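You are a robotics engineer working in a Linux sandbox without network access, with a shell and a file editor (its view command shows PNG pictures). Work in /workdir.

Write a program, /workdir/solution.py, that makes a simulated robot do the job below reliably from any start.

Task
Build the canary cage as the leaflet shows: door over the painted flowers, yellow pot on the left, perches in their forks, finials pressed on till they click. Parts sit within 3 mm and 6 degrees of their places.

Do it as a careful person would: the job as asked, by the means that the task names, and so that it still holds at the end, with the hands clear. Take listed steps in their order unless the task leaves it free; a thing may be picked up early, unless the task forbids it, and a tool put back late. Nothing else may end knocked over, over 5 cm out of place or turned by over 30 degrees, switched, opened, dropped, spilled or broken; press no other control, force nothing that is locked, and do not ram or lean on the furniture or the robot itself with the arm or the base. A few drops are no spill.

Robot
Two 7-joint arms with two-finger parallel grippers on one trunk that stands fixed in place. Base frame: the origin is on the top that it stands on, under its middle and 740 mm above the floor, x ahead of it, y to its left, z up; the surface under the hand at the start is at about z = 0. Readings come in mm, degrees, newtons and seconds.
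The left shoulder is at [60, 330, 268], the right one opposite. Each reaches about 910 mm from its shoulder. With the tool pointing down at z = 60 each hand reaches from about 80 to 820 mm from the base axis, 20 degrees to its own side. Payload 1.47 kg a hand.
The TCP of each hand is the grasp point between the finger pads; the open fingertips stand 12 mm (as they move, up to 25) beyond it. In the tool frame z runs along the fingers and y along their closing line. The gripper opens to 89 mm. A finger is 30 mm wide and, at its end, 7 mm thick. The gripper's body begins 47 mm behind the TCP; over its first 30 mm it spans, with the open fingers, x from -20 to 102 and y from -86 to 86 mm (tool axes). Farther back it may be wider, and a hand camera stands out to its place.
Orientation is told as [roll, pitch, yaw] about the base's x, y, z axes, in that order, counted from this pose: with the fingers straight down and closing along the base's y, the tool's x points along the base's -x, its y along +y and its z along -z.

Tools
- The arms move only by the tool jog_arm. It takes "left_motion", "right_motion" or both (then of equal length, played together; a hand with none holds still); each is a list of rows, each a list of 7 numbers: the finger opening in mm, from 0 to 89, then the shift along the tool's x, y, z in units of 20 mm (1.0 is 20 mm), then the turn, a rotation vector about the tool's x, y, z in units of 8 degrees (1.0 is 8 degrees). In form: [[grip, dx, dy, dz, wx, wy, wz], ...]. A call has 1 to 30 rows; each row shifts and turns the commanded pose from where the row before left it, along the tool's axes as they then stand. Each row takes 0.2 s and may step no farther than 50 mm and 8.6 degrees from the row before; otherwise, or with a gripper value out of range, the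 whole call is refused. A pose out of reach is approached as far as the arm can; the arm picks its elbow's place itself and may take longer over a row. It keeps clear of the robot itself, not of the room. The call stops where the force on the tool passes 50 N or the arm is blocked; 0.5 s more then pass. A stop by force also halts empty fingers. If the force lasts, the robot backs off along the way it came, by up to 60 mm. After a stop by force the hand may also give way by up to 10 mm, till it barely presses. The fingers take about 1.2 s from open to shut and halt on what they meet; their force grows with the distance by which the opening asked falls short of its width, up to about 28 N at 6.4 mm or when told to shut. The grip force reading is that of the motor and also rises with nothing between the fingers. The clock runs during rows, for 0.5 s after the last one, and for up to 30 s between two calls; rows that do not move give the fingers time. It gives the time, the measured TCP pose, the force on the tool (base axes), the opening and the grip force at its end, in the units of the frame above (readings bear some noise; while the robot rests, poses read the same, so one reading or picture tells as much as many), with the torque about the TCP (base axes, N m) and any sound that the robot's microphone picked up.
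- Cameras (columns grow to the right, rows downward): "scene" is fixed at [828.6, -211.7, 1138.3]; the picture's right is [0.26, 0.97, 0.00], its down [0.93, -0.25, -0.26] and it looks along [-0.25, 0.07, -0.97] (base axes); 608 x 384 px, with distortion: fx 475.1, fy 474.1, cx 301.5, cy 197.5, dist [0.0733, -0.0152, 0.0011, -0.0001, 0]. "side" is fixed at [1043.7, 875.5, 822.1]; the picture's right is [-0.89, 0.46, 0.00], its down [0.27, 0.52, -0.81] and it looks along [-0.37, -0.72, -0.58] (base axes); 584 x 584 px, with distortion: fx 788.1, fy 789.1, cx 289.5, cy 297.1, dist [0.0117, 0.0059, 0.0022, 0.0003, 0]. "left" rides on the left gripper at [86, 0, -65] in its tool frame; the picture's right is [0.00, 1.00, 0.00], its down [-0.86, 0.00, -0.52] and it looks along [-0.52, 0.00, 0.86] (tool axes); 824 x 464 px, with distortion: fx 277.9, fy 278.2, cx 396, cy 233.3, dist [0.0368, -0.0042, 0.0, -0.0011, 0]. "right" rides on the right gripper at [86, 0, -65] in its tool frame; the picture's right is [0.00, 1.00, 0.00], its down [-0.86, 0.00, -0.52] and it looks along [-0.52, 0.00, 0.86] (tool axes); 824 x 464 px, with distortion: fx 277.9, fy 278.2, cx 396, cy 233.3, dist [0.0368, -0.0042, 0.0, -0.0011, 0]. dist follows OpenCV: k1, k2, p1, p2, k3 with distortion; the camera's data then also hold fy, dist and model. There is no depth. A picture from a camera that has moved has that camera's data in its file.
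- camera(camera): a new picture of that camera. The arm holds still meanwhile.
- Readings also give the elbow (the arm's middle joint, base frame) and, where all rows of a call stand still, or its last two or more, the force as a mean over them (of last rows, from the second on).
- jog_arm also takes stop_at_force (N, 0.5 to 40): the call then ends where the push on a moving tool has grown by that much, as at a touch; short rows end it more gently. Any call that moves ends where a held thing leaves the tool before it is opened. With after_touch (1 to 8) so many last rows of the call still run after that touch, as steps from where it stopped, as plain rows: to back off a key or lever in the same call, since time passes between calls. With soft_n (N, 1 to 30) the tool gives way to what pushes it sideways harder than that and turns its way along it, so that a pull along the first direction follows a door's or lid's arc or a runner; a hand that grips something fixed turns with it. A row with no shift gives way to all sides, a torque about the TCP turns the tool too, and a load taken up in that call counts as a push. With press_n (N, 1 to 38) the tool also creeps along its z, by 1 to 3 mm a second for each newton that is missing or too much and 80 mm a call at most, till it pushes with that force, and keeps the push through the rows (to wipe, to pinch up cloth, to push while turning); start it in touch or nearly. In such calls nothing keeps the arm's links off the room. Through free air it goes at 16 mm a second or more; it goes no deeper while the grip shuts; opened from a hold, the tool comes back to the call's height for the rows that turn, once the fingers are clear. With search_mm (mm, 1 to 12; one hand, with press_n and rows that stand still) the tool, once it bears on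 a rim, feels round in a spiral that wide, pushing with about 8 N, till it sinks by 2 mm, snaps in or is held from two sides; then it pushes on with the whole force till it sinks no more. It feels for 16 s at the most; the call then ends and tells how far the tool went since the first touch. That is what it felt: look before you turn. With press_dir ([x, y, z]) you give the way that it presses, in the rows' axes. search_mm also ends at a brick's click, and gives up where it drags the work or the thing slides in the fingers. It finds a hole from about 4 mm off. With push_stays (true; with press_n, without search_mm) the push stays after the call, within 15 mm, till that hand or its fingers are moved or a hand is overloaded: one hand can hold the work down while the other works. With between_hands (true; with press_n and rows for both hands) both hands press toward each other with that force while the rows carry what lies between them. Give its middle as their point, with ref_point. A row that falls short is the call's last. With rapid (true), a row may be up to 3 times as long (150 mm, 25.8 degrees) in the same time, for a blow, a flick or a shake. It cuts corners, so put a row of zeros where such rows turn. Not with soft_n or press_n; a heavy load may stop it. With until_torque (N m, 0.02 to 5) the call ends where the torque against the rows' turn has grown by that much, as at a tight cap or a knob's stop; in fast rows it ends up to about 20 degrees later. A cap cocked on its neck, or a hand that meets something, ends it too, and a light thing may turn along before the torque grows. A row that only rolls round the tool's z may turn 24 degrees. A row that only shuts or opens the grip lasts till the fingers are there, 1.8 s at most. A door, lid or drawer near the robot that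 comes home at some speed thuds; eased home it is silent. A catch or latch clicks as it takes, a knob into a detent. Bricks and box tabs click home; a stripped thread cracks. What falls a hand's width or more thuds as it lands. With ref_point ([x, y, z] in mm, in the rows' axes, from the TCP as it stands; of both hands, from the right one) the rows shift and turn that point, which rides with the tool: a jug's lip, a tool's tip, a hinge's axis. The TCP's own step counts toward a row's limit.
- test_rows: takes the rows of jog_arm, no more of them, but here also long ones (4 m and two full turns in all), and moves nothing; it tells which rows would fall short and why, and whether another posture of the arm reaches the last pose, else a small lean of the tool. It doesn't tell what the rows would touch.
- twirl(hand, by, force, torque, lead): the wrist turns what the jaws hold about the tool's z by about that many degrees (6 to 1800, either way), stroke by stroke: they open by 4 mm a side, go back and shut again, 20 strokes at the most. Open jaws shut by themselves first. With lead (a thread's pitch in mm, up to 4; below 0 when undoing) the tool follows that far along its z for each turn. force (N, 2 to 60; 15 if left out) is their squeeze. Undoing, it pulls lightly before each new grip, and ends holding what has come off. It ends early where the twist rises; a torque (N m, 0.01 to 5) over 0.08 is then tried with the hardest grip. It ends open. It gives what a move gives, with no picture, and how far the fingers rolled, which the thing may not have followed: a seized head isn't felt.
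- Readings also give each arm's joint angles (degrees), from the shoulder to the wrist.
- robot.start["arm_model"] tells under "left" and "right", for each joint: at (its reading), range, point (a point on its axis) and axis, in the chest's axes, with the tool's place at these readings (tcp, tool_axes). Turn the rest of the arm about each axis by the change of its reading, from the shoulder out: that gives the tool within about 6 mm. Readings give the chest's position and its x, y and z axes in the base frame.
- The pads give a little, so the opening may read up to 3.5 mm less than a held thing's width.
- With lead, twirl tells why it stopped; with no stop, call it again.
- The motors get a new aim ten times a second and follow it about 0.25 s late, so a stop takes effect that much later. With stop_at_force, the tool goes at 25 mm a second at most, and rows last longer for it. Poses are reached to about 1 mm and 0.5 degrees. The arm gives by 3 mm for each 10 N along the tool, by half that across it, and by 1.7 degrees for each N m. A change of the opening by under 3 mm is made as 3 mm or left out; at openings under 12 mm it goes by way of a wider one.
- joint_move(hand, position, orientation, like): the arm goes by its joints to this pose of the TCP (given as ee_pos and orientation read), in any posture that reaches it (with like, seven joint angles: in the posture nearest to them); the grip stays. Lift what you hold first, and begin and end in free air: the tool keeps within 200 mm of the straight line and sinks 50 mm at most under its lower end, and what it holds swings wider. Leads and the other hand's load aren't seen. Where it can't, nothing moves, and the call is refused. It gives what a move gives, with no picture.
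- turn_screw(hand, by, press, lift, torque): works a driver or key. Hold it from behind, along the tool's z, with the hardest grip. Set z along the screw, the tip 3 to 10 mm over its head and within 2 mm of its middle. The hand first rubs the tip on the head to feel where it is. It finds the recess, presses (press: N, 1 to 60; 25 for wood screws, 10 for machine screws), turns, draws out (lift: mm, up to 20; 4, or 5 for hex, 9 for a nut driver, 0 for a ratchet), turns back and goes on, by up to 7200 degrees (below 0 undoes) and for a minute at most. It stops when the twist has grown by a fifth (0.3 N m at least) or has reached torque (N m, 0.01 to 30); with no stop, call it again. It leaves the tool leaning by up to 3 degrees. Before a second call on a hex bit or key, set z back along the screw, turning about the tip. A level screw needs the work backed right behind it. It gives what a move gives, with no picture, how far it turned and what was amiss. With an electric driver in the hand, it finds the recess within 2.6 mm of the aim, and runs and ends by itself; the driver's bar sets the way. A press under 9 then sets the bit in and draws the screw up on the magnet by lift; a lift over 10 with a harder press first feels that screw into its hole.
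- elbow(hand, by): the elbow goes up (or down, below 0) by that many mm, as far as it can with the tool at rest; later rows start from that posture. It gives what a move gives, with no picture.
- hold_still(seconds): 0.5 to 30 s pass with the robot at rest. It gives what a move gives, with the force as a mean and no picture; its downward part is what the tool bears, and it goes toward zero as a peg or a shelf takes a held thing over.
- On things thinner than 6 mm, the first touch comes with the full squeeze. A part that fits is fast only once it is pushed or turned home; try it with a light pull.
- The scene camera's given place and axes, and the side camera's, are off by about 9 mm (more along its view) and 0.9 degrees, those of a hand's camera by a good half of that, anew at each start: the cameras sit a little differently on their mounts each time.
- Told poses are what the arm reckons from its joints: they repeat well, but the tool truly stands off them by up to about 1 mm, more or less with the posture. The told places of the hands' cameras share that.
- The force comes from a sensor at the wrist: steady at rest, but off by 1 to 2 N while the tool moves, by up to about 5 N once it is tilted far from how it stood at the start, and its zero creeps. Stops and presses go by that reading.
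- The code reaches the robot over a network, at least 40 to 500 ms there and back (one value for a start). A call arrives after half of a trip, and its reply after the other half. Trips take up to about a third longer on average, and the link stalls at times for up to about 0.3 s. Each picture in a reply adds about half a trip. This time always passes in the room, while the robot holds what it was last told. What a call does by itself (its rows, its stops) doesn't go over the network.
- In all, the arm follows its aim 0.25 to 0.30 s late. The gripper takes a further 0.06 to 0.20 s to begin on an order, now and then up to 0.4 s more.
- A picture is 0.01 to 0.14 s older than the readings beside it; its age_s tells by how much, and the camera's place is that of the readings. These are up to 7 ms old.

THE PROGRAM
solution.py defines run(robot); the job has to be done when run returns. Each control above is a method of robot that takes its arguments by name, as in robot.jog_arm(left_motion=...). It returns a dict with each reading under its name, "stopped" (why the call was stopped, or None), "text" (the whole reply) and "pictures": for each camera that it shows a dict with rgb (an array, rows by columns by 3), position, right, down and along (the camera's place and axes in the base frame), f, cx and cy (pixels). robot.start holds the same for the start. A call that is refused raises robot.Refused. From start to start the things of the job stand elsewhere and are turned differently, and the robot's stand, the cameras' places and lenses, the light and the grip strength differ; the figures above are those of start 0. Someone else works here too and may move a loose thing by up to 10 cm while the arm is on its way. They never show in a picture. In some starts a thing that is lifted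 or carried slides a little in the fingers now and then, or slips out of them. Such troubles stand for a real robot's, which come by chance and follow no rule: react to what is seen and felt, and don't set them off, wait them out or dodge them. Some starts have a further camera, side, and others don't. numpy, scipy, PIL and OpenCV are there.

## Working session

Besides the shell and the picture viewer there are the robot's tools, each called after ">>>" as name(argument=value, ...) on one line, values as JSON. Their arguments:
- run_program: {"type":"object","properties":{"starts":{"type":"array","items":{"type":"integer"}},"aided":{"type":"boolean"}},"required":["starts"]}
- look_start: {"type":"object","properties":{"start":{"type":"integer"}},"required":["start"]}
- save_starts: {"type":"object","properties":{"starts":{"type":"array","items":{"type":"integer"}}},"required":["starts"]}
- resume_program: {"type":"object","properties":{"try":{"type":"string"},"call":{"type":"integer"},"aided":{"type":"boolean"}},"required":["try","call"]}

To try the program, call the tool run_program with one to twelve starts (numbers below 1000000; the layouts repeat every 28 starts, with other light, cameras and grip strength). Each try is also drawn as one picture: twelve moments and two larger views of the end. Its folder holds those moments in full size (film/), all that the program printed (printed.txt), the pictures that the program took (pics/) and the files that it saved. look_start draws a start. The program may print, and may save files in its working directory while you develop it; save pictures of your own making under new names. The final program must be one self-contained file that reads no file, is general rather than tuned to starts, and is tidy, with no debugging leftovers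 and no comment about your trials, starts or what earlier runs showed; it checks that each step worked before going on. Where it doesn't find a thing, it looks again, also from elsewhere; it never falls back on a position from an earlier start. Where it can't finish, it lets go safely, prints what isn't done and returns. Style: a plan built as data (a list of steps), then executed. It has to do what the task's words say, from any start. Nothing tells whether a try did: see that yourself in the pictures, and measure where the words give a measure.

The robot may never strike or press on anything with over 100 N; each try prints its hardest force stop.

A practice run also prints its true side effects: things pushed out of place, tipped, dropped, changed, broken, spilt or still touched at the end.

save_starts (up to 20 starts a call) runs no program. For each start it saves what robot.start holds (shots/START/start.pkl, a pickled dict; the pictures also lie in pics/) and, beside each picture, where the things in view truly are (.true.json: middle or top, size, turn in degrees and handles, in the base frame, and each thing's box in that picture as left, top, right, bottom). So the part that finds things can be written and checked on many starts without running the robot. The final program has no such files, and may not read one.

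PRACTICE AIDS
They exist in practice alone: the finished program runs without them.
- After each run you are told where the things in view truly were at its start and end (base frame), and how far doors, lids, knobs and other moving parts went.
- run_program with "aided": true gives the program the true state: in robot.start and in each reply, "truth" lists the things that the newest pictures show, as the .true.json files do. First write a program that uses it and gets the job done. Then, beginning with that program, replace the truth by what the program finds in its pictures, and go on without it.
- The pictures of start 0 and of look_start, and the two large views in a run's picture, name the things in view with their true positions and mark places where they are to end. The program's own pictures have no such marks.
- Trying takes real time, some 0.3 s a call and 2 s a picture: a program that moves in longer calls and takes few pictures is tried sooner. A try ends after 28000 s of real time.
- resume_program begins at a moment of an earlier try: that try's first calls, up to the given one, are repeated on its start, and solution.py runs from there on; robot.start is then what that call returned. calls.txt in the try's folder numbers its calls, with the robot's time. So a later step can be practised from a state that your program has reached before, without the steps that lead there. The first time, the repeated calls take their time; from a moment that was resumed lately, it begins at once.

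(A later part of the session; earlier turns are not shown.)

```bash
cd /workdir && wc -l src/*.py && cat build.sh && cat src/a_models.py
```

```text
   592 src/a_models.py
   432 src/b_vision.py
   263 src/c_arm.py
   233 src/d_plan.py
   239 src/e_look.py
   397 src/f_work.py
  2156 total
#!/bin/bash
# usage: build.sh final | build.sh dev [last step] | build.sh resume RUNDIR STEP [last step]
cd /workdir
cat src/*.py > solution.py
if [ "$1" = dev ]; then cat dev/z_log.py >> solution.py; echo "_RESUME=None;_LAST=${2:-None};_OVERLAYS=${OV:-1}" >> solution.py; fi
if [ "$1" = resume ]; then cat dev/z_log.py >> solution.py; python -c "
import pickle,sys
b=open('runs/$2/st/$3.pkl','rb').read();print('_RESUME=',b,';_LAST=${4:-None};_OVERLAYS=1');print('resume at call',pickle.loads(b)['n'],file=sys.stderr)" >> solution.py; fi
python -c "exec(open('/workdir/solution.py').read().replace(\"open('log.txt', 'w')\",'None').replace(\"open('fits.pkl', 'wb')\",'None'))"
"""Builds the canary cage with two arms.

The parts are found by matching their known shapes and colours to camera pictures.  The job is
a list of steps (see make_plan); each step is planned against what was seen, measured again just
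before the fingers close and just before the part goes in, and checked afterwards.
Lengths are in mm, angles in degrees, and a pose is a 4 x 4 matrix in the robot's base frame.
"""
import copy
import itertools
import re
from contextlib import suppress
from dataclasses import dataclass, field
from functools import cache, cached_property, reduce

import cv2
import numpy as np
from scipy.optimize import least_squares
from scipy.spatial.transform import Rotation


class Trouble(Exception):
    """Something did not go as meant; the text says what."""


class NoWay(Trouble):
    """An arm can't get to a pose; it has not moved."""


class Lost(Trouble):
    """A thing is nowhere to be seen."""


class Slipped(Trouble):
    """The part has left the fingers."""


# ------------------------------------------------------------------------------------ geometry

X, Y, Z = 0, 1, 2
inv = np.linalg.inv


def shift(x=0.0, y=0.0, z=0.0):
    """Translation; arrays of numbers give an array of poses."""
    offset = np.stack(np.broadcast_arrays(x, y, z), -1)
    pose = np.broadcast_to(np.eye(4), offset.shape[:-1] + (4, 4)).copy()
    pose[..., :3, 3] = offset
    return pose


def turn(axis, degrees):
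    """Rotation about a coordinate axis; an array of angles gives an array of poses."""
    angle = np.radians(degrees)
    pose = np.broadcast_to(np.eye(4), np.shape(angle) + (4, 4)).copy()
    i, j = (axis + 1) % 3, (axis + 2) % 3
    pose[..., i, i] = pose[..., j, j] = np.cos(angle)
    pose[..., j, i] = np.sin(angle)
    pose[..., i, j] = -np.sin(angle)
    return pose


def flat(x, y, z=0.0, yaw=0.0):
    return shift(x, y, z) @ turn(Z, yaw)


def levelled(pose):
    """The pose on the table that is nearest to this one."""
    return flat(*pose[:2, 3], 0, np.degrees(np.arctan2(pose[Y, X], pose[X, X])))


def nudge(six):
    """The pose of a translation and a rotation vector."""
    pose = shift(*six[:3])
    pose[:3, :3] = Rotation.from_rotvec(six[3:6], degrees=True).as_matrix()
    return pose


def as_six(pose):
    return np.r_[pose[:3, 3], Rotation.from_matrix(pose[:3, :3]).as_rotvec(degrees=True)]


def apply(pose, points):
    return points @ np.swapaxes(pose[..., :3, :3], -1, -2) + pose[..., None, :3, 3]


def norm(vectors):
    return np.linalg.norm(vectors, axis=-1)


def unit(vectors):
    return vectors / np.maximum(norm(vectors), 1e-9)[..., None]


def angle_between(a, b):
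    return np.degrees(np.arccos(np.clip(np.sum(unit(a) * unit(b), -1), -1, 1)))


def grid(*values):
    return np.array(list(itertools.product(*values)), float)


@dataclass
class Solid:
    """A box, or a cylinder along its z."""
    pose: np.ndarray
    half: np.ndarray
    round: bool = False

    def moved(self, pose):
        return Solid(pose @ self.pose, self.half, self.round)

    def skin(self):
        x, y, z = self.half
        ring = circle(x, 0, count=12)[:, :3] if self.round else np.vstack(
            [corners(2 * x, 2 * y, 0), rectangle(2 * x, 2 * y, 0, spacing=12)[:, :3]])
        return apply(self.pose @ shift(z=np.linspace(-z, z, 2 + int(z / 6))), ring).reshape(-1, 3)


def box(length, width, low, high, x=0.0, y=0.0):
    return Solid(shift(x, y, (low + high) / 2), np.array([length, width, high - low]) / 2)


def cylinder(radius, low, high, x=0.0, y=0.0):
    return Solid(shift(x, y, (low + high) / 2), np.array([radius, radius, (high - low) / 2]), True)


def slices(profile, step):
    """Cylinders that make up a surface turned about z."""
    radii, heights = np.array(profile).T
    cuts = np.linspace(heights[0], heights[-1], 2 + int(np.ptp(heights) / step))
    return [cylinder(np.interp((a + b) / 2, heights, radii), a - 0.4, b + 0.4)
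            for a, b in zip(cuts, cuts[1:])]


def distance_to(solids, points):
    """Signed distance from each point to the nearest solid."""
    points = np.asarray(points, np.float32)
    nearest = np.full(points.shape[:-1], 1e4, np.float32)
    for solid in solids:
        pose = solid.pose.astype(np.float32)
        x, y, z = np.moveaxis(np.abs((points - pose[:3, 3]) @ pose[:3, :3]), -1, 0)
        a, b, c = solid.half.astype(np.float32)
        x, y = (np.hypot(x, y) - a, x - 1e4) if solid.round else (x - a, y - b)
        z = z - c
        outside = np.sqrt(np.maximum(x, 0) ** 2 + np.maximum(y, 0) ** 2 + np.maximum(z, 0) ** 2)
        nearest = np.minimum(nearest, outside + np.minimum(np.maximum(np.maximum(x, y), z), 0))
    return nearest


def hidden_by(solids, points, eye, grow=-0.55):
    """Which of the points a solid hides from the eye."""
    hidden = np.zeros(len(points), bool)
    for solid in solids:
        start = (points - solid.pose[:3, 3]) @ solid.pose[:3, :3]
        way = (eye - points) @ solid.pose[:3, :3] + 1e-9
        half = solid.half + grow
        a, b = (-half - start) / way, (half - start) / way
        enter, leave = np.minimum(a, b).max(1), np.maximum(a, b).min(1)
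        if solid.round:
            size = np.sum(way[:, :2] ** 2, 1)
            middle = -np.sum(start[:, :2] * way[:, :2], 1) / size
            spread = middle ** 2 - (np.sum(start[:, :2] ** 2, 1) - half[0] ** 2) / size
            spread = np.sqrt(np.maximum(spread, 0))
            enter, leave = np.maximum(enter, middle - spread), np.minimum(leave, middle + spread)
        hidden |= np.maximum(enter, 0) < np.minimum(leave, 1)
    return hidden


# ------------------------------------------------------------------------------------- gripper

DOWN = np.diag([-1.0, 1.0, -1.0, 1.0])      # the tool at roll, pitch and yaw 0
EYE = shift(86, 0, -65) @ turn(Y, -31.15) @ turn(Z, 90)      # a hand's camera in the tool frame


def fingertip(opening):
    """How far the fingertips stand beyond the TCP."""
    return np.sqrt(55 ** 2 - (opening / 2 - 9) ** 2) - 30.04


def gripper_spheres(opening):
    """Rows of x, y, z and radius that cover the hand; the radii include a safety margin."""
    tip, y = fingertip(opening), opening / 2
    knuckle = 42 + 0.42 * opening, -46 - 0.2 * opening
    side = [(x, y + 3.5, tip - 3.5, 4.4) for x in (-12.5, -4, 4, 12.5)]
    side += [(x, y + 7, tip - z, 8.5) for x in (-9.5, 0, 9.5) for z in (15, 26, 37)]
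    side += [(x, y + 9, tip - 52, 12) for x in (-7, 7)]
    side += [(0, (y + 9 + knuckle[0]) / 2, (tip - 50 + knuckle[1]) / 2, 14), (0, *knuckle, 17)]
    side += [(x, 40, -60, 18) for x in (-9, 25)] + [(8, 24, z, 35) for z in (-77, -110, -145)]
    middle = [(85, 0, -77, 29), (55, 0, -105, 18), (-42, 0, -97, 29), (-42, 0, -124, 29),
              (0, 0, -180, 52), (0, 0, -225, 55), (0, 0, -270, 55)]
    return np.vstack([side, np.array(side) * (1, -1, 1, 1), middle])


def finger_solids(opening):
    """What the hand's own camera sees of the fingers."""
    tip, solids = fingertip(opening), []
    for sign in (-1, 1):
        solids += [box(34, 9, tip - 45, tip + 1, y=sign * (opening / 2 + 3.5)),
                   box(34, 16, tip - 60, tip - 8, y=sign * (opening / 2 + 7)),
                   box(34, 46, tip - 90, tip - 48, y=sign * (opening / 2 + 23))]
    return solids


@dataclass
class Grasp:
    tool: np.ndarray        # the tool's pose in the part's frame
    width: float            # of the part between the pads
    opening: float          # of the fingers on their way in and out
    cost: float = 0.0
    steady: bool = True     # good enough to fit the part into the cage with


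def pinch(at, width, gap, cost=0.0, steady=True):
    """The grasp that has its fingertips at the pose `at`."""
    return Grasp(at @ shift(z=-fingertip(width)), width, width + 2 * gap, cost, steady)


def from_above(x, y, z, yaw, tilt=0.0):
    """Fingers down, the camera toward `yaw`; a tilt above 0 swings the camera upward."""
    return flat(x, y, z, yaw + 180) @ DOWN @ turn(Y, tilt)


# --------------------------------------------------------------------------------- part models

SOCKETS = ((-105, -70), (105, -70), (105, 70), (-105, 70))
MAT_TOP, TRAY_FLOOR, BASE_TOP, POST_TOP, ROOF_TOP = 14.0, 27.5, 34.0, 175.0, 182.0
HALF_TURN = turn(Z, np.array([0, 180]))
ANY_TURN = turn(Z, np.arange(0, 360, 15))


def line(a, b, spacing=8.0):
    """Points along an edge, each followed by the edge's direction."""
    a, b = np.array(a, float), np.array(b, float)
    count = max(3, int(norm(b - a) / spacing))
    along = (np.arange(count)[:, None] + 1) / (count + 1)
    return np.c_[a + (b - a) * along, np.tile(unit(b - a), (count, 1))]


def loop(corners, spacing=8.0):
    return np.vstack([line(a, b, spacing) for a, b in zip(corners, np.roll(corners, -1, 0))])


def corners(length, width, z, x=0.0, y=0.0):
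    return np.array([(x + a * length / 2, y + b * width / 2, z)
                     for a, b in ((-1, -1), (1, -1), (1, 1), (-1, 1))])


def rectangle(length, width, z, x=0.0, y=0.0, spacing=8.0):
    return loop(corners(length, width, z, x, y), spacing)


def uprights(length, width, low, high, x=0.0, y=0.0, spacing=8.0):
    return np.vstack([line(p, p + (0, 0, high - low), spacing)
                      for p in corners(length, width, low, x, y)])


def circle(radius, z, x=0.0, y=0.0, count=24):
    a = np.arange(count) * 2 * np.pi / count
    return np.c_[x + radius * np.cos(a), y + radius * np.sin(a), z + 0 * a,
                 -np.sin(a), np.cos(a), 0 * a]


def marks(colour, weight, *groups):
    """Points that show a colour, or (with a weight below 0) that lie just beside it."""
    return colour, weight, np.vstack([points[:, :3] for points in groups])


@dataclass
class Model:
    """Shape and looks of one kind of thing.  Its origin is the middle of its underside."""
    colours: tuple
    solids: list
    edges: list                                         # sharp edges, as from line()
    marks: list = field(default_factory=list)           # for finding it from afar
    profile: tuple = ()                                 # (r, z) points of a surface turned about z
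    opaque: list = None                                 # where that differs from the solids
    plinth: int = 0                                     # so many of the solids are a mere mat
    rests: list = field(default_factory=lambda: [np.eye(4)])    # ways to lie on a level top
    grounds: tuple = (0.0, MAT_TOP)                     # heights of the tops it may lie on
    symmetry: np.ndarray = field(default_factory=lambda: np.eye(4)[None])
    flips: tuple = ()                                   # poses that look much the same, but are not
    grasps: list = field(default_factory=list)
    round: bool = False
    tint: float = 0.8                                   # how much its colour counts at its edges
    faint: float = 0.0                                  # share of its edges that shade may hide
    lift: float = 30.0                                  # rise that frees it from where it is kept
    play: tuple = (2, 0.5, 2, 0.7, 2, 0.7)              # how it may shift and turn in the fingers

    @cached_property
    def spheres(self):
        """Rows of x, y, z and radius that stand for the thing while it is carried."""
        rows = []
        for solid in self.solids:
            radius = solid.half.min()
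            reach = solid.half - radius
            centres = grid(*[np.linspace(-r, r, 1 + int(np.ceil(r / 11))) for r in reach])
            grown = radius * (1.1 if solid.round else 1.3)
            rows.append(np.c_[apply(solid.pose, centres), np.full(len(centres), grown)])
        return np.vstack(rows)

    @cached_property
    def skin(self):
        """Points all over its surface."""
        return np.vstack([solid.skin() for solid in self.solids])

    @cached_property
    def middle(self):
        return (self.spheres[:, :3].min(0) + self.spheres[:, :3].max(0)) / 2

    @cached_property
    def size(self):
        return 2 * (norm(self.spheres[:, :3] - self.middle) + self.spheres[:, 3]).max()


def base_model():
    return Model(
        ('green',), [box(250, 180, 0, 34)],
        [rectangle(250, 180, 34), rectangle(172, 102, 34), rectangle(250, 180, 0, spacing=20)]
        + [rectangle(21, 21, 34, x, y, spacing=4) for x, y in SOCKETS],
        [marks('green', 1, rectangle(230, 160, 34, spacing=20), rectangle(190, 120, 34, spacing=20)),
         marks('green', -0.7, rectangle(280, 210, 25, spacing=25)),
         marks('red', -0.7, grid((-60, 0, 60), (-35, 0, 35), [34]))],
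        grounds=(0.0,), symmetry=HALF_TURN, lift=0.0,
        grasps=[pinch(from_above(x, y, 27, yaw + side), 39, 8)
                for x, y, yaw in ((0, 70.5, 0), (0, -70.5, 0), (105.5, 0, 90), (-105.5, 0, 90))
                for side in (0, 180)])


def tray_model():
    walls = [box(170, 1.5, 0, 18, y=s * 49.25) for s in (-1, 1)]
    walls += [box(1.5, 100, 0, 18, x=s * 84.25) for s in (-1, 1)]
    floor = np.vstack([grid(np.linspace(-72, 72, 9), (-36, -28, 28, 36), [6]),
                       grid((-55, -20, 0, 20, 55), (-8, 8), [6])])
    beside = rectangle(196, 126, 10, spacing=16)
    return Model(
        ('sand', 'grey'),
        walls + [box(170, 100, 0, 3.5)] + [cylinder(21.5, 3.5, 12.3, x) for x in (-55, 55)],
        [rectangle(170, 100, 18), rectangle(167, 97, 3.5)]
        + [circle(r, 12.3, x) for x in (-55, 55) for r in (19, 21.5)],
        [marks('sand', 1, floor), marks('sand', -0.8, beside),
         marks('mat', 0.2, beside), marks('mat', -0.5, floor)],
        symmetry=HALF_TURN, lift=40.0, play=(2, 0.7, 2, 3, 2, 0.7),
        grasps=[pinch(from_above(x, -48.7, 5.5, yaw), 3, 6.5, abs(x) / 20)
                for yaw in (0, 180) for x in (0, -20, 20)])


def roof_model():
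    return Model(
        ('green', 'red'),
        [box(244, 174, 0, 7), box(180, 130, 7, 20), box(150, 108, 20, 35), box(110, 70, 35, 49),
         cylinder(13, 49, 74), box(28, 5, 74, 101)],
        [rectangle(244, 174, 7), rectangle(180, 130, 7, spacing=10)]
        + [circle(4, 7, x, y, 10) for x, y in SOCKETS],
        [marks('red', 0.5, grid(np.linspace(-75, 75, 6), (-50, -25, 25, 50), [20])),
         marks('green', 0.5, rectangle(220, 156, 7, spacing=22)),
         marks('green', -0.4, rectangle(270, 200, 7, spacing=25))],
        opaque=[box(244, 174, 0, 7), box(150, 106, 7, 20), box(110, 72, 20, 35),
                box(80, 44, 35, 49), cylinder(13, 49, 74)],
        symmetry=HALF_TURN, lift=50.0, play=(2, 0.7, 2, 2, 3, 2),
        grasps=[pinch(from_above(0, 0, 57 + abs(tilt) / 6, yaw, tilt), 26, 9, abs(yaw) / 40)
                for yaw in (0, -25, 25) for tilt in (0, -15, 15)])


def about(height, turns):
    """Turns about a point on the z axis."""
    return shift(z=height) @ turns @ shift(z=-height)


def post_model():
    """The grooves are in the +x and +y faces."""
    groove = [line((5.4, -3.7, 165), (5.4, 3.7, 165))]
    groove += [line((5.4, y, 165), (10, y, 165)) for y in (-3.7, 3.7)]
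    groove += [line((10, y, 28), (10, y, 165), 14) for y in (-3.7, 3.7)]
    rolls = turn(Z, np.arange(0, 360, 90))
    grasps = [pinch(from_above(0, 0, 152, yaw, tilt) @ shift(z=10), 20, 7, (tilt / 30) ** 2)
              for yaw, tilt in grid(range(0, 360, 90), range(-30, 31, 15))]
    grasps += [pinch(from_above(0, 0, z, yaw, tilt) @ shift(z=depth), 20, 6, 1 + abs(z - 70) / 60 - depth / 8, False)
               for yaw, z, (tilt, depth) in itertools.product(
                   range(0, 360, 90), (25, 55, 85, 115, 145), ((90, 7), (-90, 7), (65, 1), (-65, 1), (115, 1), (-115, 1)))]
    return Model(
        ('wood',), [box(20, 20, 0, 165), cylinder(3, 165, 184)],
        [rectangle(20, 20, 165, spacing=2.5), rectangle(20, 20, 2, spacing=2.5),
         uprights(20, 20, 2, 165)] + groove + [edge[:, [1, 0, 2, 4, 3, 5]] for edge in groove],
        [marks('wood', 1, grid([0], [0], np.linspace(8, 158, 16))),
         marks('wood', -0.7, grid((-19, 19), (-19, 19), np.linspace(8, 158, 6)),
               grid([0], [0], (-10, -18)))],
        profile=((3, 166), (3, 180)), rests=[np.eye(4), shift(z=10) @ turn(Y, 90)],
        flips=(*rolls[1:], *about(82.5, turn(X, 180) @ rolls)),
        tint=0.3, lift=36.0, play=(1.5, 0.4, 1.5, 0.5, 1, 0.7), grasps=grasps)


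def panel_grasps(end, forks):
    """Grasps on a panel; the steady ones are on its top rail and let the camera see its foot."""
    grasps = []
    for yaw, x, depth, tilt in grid((0, 180), (0, 28, 48, 68), (19, 32), range(-40, 41, 10)):
        at = turn(Z, yaw) @ from_above(x, 0, 134, 0, tilt) @ shift(z=depth - 6)
        grasp = pinch(at, 6, 7, (tilt / 25) ** 2 + (x / 70) ** 2 + (depth - 19) / 60)
        eye = turn(Z, yaw) @ grasp.tool @ EYE
        foot = apply(inv(eye), np.array([[end, 0, 0]]))[0]
        on_pads = x < end - 26 and depth + abs(tilt) / 2.5 < 45
        if on_pads and eye[X, 3] > end + 8 and -0.75 < foot[Y] / foot[Z] < 0.1:
            grasps.append(grasp)
    # By the faces, at any edge.
    for side, along, yaw, tilt in grid(range(0, 360, 90), (-1, 0, 1), (0, 180), (-30, 0, 30)):
        half, out = (70, end) if side % 180 else (end, 70)
        at = shift(z=70) @ turn(Y, side) @ from_above(along * (half - 18), 0, out - 6, yaw, tilt)
        grasps.append(pinch(at @ shift(z=8), 6, 4, 1 + abs(along) / 2 + abs(tilt) / 60, False))
    # Through the bars by a stile, or by a fork, for when it lies flat.
    for x, z, face, yaw, depth in grid((6 - end, end - 6), (37, 101), (90, -90), (90, -90), (1.5, 4.5)):
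        at = shift(x, 0, z) @ turn(X, face) @ from_above(0, 0, -depth, yaw)
        grasps.append(pinch(at, 12, 1.7, 4 - depth / 2, False))
    for x, yaw in grid((-44, 44), (90, -90)) if forks else ():
        grasps.append(pinch(shift(x, 0, 72) @ turn(X, -90) @ from_above(0, 0, 5.5, yaw), 21, 6, 1, False))
    return grasps


def panel_model(length, forks):
    """The forks stand out of the +y face."""
    end = length / 2
    frame = [box(12, 6, 0, 140, x=s * (end - 6)) for s in (-1, 1)]
    frame += [box(length, 6, z, z + 12) for z in (0, 62, 128)]
    holders = [box(21, 14, 63, 81, x, 10) for x in (-44, 44) if forks]
    edges = []
    for y in (-3, 3):
        edges += [line((12 - end, y, z), (end - 12, y, z)) for z in (0, 128, 140)]
        edges += [line((x, y, 3), (x, y, 137)) for x in (-end, end)]
    edges += [line((x, -3.5, z), (x, 3.5, z), 1.2) for x in (-end, end) for z in (2, 138)]
    edges += [line((x + side, 4, z), (x + side, 17, z), 2)
              for x, side, z in grid((-44, 44), (-10.5, 10.5), (63, 81)) if forks]
    edges += [line((x, y, z + 2), (x, y, z + 48), 12) for x, y, z in grid((12 - end, end - 12), (-3, 3), (12, 76))]
    edges += [line((12 - end, y, z), (end - 12, y, z), 16) for y, z in grid((-3, 3), (12, 62, 74))]
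    rails = np.vstack([grid(np.linspace(6 - end, end - 6, 9), [0], (6, 68, 134)),
                       grid((6 - end, end - 6), [0], (21, 37, 53, 85, 101, 117))])
    around = apply(shift(z=70) @ turn(X, 90), rectangle(length + 16, 156, 0, spacing=30)[:, :3])
    spins = turn(Y, np.array([0, 180] if forks else [0, 90, 180, 270]))
    return Model(
        ('wood',), [box(length, 6, 0, 140)] + holders, edges,
        [marks('wood', 1, rails), marks('wood', -0.5, around)], opaque=frame + holders,
        symmetry=np.eye(4)[None] if forks else HALF_TURN,
        flips=(*about(70, spins[1:]), *about(70, spins @ turn(Z, 180))[:2 * forks]),
        tint=0.3, play=(1.5, 0.4, 1, 0.5, 0.5, 0.5), grasps=panel_grasps(end, forks))


def perch_model():
    """Its z runs along the stick, from the middle."""
    rolls = turn(Z, np.arange(0, 360, 10))
    return Model(
        ('bark',), [cylinder(6, -65, 65)], [circle(6, z, count=16) for z in (-65, 65)],
        [marks('bark', 1, grid([0], [0], np.linspace(-60, 60, 14))),
         marks('bark', -0.7, grid([0], (-12, 12), np.linspace(-60, 60, 7)),
               grid([0], [0], (-78, -72, 72, 78)))],
        profile=((6, -65), (6, 65)),
        rests=[shift(z=6) @ turn(Y, -90)], round=True, tint=0.5, faint=0.14,
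        play=(1.5, 0.4, 1, 0.5, 1, 0.5),
        symmetry=np.vstack([rolls, turn(X, 180) @ rolls]),
        grasps=[pinch(turn(Y, 90) @ from_above(0, 0, 0, 0, tilt) @ shift(z=depth), 12, 4,
                      (tilt / 20) ** 2 + (8 - depth) / 5)
                for tilt in (0, -12, 12, -24, 24) for depth in (7, 4)])


def lathe_grasps(width, length, gap, heights):
    """Grasps on a round part: end to end, or across it with the fingertips at one of the heights."""
    ends = shift(z=length / 2) @ turn(X, 90)
    grasps = [pinch(ends @ from_above(0, 0, -0.28 * width, yaw), length, gap, 2.5, False) for yaw in (0, 180)]
    for tilt, height, aside in grid(range(-60, 61, 15), heights, (-9, -4, 0, 4, 9)):
        cost = (height - heights[0]) / 10 + (aside / 14) ** 2 + abs(tilt) / 80
        if tilt or not aside:
            at = from_above(0, 0, height, 0, tilt) @ shift(x=aside)
            grasps.append(pinch(at, width, gap, cost, abs(tilt) <= 45))
    for tilt, depth in grid((-120, -105, -90, -75, 75, 90, 105, 120), (0.22 * width, 0.3 * width)):
        at = from_above(0, 0, heights[1], 0, tilt) @ shift(z=depth)
        grasps.append(pinch(at, width, gap, 1.2 - depth / width, False))
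    return grasps


def pot_model(colour):
    return Model(
        (colour,), [cylinder(18, 0, 30)], [circle(17, 0), circle(18, 30, count=40), circle(15, 30, count=40)],
        [marks(colour, 1, circle(16, 29, count=12), circle(13, 23, count=8), circle(13, 12, count=8)),
         marks(colour, -0.6, circle(28, 15, count=12), grid([0], [0], (-14, 44)))],
        profile=((17.3, 1), (18, 30)), opaque=slices(((17, 0), (18, 30)), 8),
        rests=[np.eye(4), shift(z=18) @ turn(Y, -90), shift(z=30) @ turn(Y, 180)],
        flips=(about(15, turn(X, 180)),),
        round=True, tint=0.2, symmetry=ANY_TURN, lift=40.0, play=(1.2, 0.5, 1.2, 0.7, 1.2, 0.7),
        grasps=lathe_grasps(36, 30, 7, (12, 16, 20)))


def finial_model():
    profile = (8.7, 0), (8.4, 14), (6, 18.3), (7.3, 21.5), (0.6, 29)
    return Model(
        ('white',), [cylinder(9, 0, 17), cylinder(6, 17, 28)], [circle(4, 0, count=12)],
        [marks('white', 1, grid((-4, 4), (-4, 4), (3, 8, 13)), grid([0], [0], (19, 23))),
         marks('white', -0.8, circle(15, 8, count=10), circle(12, 24, count=6),
               grid([0], [0], (-8, 36)))],
        profile=profile, opaque=slices(profile, 1.5),
        rests=[np.eye(4), shift(z=9) @ turn(Y, -90)], round=True, symmetry=ANY_TURN, lift=40.0,
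        flips=(about(13, turn(X, 180)),), faint=0.14, play=(0.8, 0.4, 0.8, 1, 0.8, 0.7),
        grasps=lathe_grasps(18, 29, 5, (3, 6, 9)))


def fingers_model():
    """The outlines of the wide open fingertips, in the tool frame."""
    edges = [line((13.1, s * 47, 12), (13.1, s * 52, 12), 0.5) for s in (-1, 1)]
    edges += [line((-6, s * 44.95, 11), (11, s * 44.95, 11), 1.5) for s in (-1, 1)]
    return Model(('black',), [], edges)


FINGERS = fingers_model()
POST, PERCH, FINIAL = post_model(), perch_model(), finial_model()
LONG_PANEL, END_PANEL = panel_model(197, True), panel_model(127, False)

# The kit board: a mat with racks that keep the wooden parts.
RACKED = (
    [(f'post {i + 1}', POST, flat(25 - 55 * i, 118, MAT_TOP, 90)) for i in range(4)]
    + [('back panel', LONG_PANEL, flat(-50, -40, MAT_TOP, -90)),
       ('end panel 1', END_PANEL, flat(-148, -5, MAT_TOP, 90)),
       ('end panel 2', END_PANEL, flat(-100, -5, MAT_TOP, 90)),
       ('door panel', LONG_PANEL, flat(5, -40, MAT_TOP, 90))]
    + [(f'perch {i + 1}', PERCH, flat(55 + 43 * i, -70, 28, 90) @ turn(Y, -90)) for i in range(2)])


def board_model():
    racks = [(201, 36, 34, -57.5, 118), (23, 138, 28, -148, -5), (23, 138, 28, -100, -5),
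             (23, 208, 28, -50, -40), (23, 208, 28, 5, -40)]
    cradles = [box(21, 8, MAT_TOP, 28, x, -70 + y) for x in (55, 98) for y in (-45, 45)]
    bare = np.vstack([grid((120, 140, 160), np.linspace(-140, 140, 8), [MAT_TOP]),
                      grid((-160, -120, -80), (-140, -100), [MAT_TOP])])
    return Model(
        ('mat', 'wood'),
        [box(340, 300, 0, MAT_TOP)] + [box(a, b, MAT_TOP, z, x, y) for a, b, z, x, y in racks]
        + cradles,
        [rectangle(340, 300, MAT_TOP)] + [rectangle(*rack, spacing=12) for rack in racks],
        [marks('mat', 0.6, bare), marks('mat', -0.6, rectangle(366, 326, 7, spacing=30)),
         marks('wood', 0.4, *[rectangle(a - 8, b - 8, z, x, y, 40) for a, b, z, x, y in racks])],
        tint=0.5, plinth=1, grounds=(0.0,))


def mat_model():
    """The mat on which roof, tray and finials are laid out."""
    top = grid(np.linspace(-160, 160, 12), np.linspace(-130, 130, 10), [12])
    return Model(
        ('mat',), [box(340, 280, 0, MAT_TOP)], [rectangle(340, 280, MAT_TOP)],
        [marks('mat', 2.5, top), marks('table', -0.6, top, rectangle(325, 265, 12, spacing=12)),
         marks('mat', -1, rectangle(366, 306, 7, spacing=20))],
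        grounds=(0.0,), symmetry=HALF_TURN)


def leaflet_model():
    slope = shift(z=3.5) @ turn(X, 60)
    columns, rows = np.array([-153, -51, 51, 153]), np.array([45, 132, 218])
    margins = np.vstack([grid(np.r_[columns - 46, 204], range(12, 290, 30), [0]),
                         grid(columns, (6, 96, 185, 292), [0])])
    return Model(
        ('paper',), [box(430, 299, -10, 2, y=148.5).moved(slope), box(424, 195, 0, 4, y=97)],
        [loop(apply(slope, corners(424, 297, 0, y=148.5)), 12)],
        [marks('paper', 0.6, apply(slope, margins)),
         marks('paper', -0.3, apply(slope, grid(columns, rows, [0]))),
         marks('paper', -0.6, apply(slope, rectangle(456, 329, 0, y=148.5, spacing=30)[:, :3])),
         marks('red', 0.4, apply(slope, grid((128, 140, 166, 178), (30, 45, 60), [0])))],
        opaque=[box(444, 317, -3, 12, y=148.5).moved(slope)], grounds=(0.0,))


class Part:
    """One thing in the room.  It rides on its holder: another part, an arm or nothing."""

    def __init__(self, name, model):
        self.name, self.model = name, model
        self.holder = self.local = None

    @property
    def known(self):
        return self.local is not None

    @property
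    def pose(self):
        return self.local if self.holder is None else self.holder.pose @ self.local

    @pose.setter
    def pose(self, pose):
        self.local = pose if self.holder is None else inv(self.holder.pose) @ pose

    def put(self, pose, holder=None):
        self.holder = holder
        self.pose = pose

    @property
    def middle(self):
        return apply(self.pose, self.model.middle[None])[0]

    def solids(self, opaque=False):
        pose = self.pose
        return [s.moved(pose) for s in (opaque and self.model.opaque or self.model.solids)]
```

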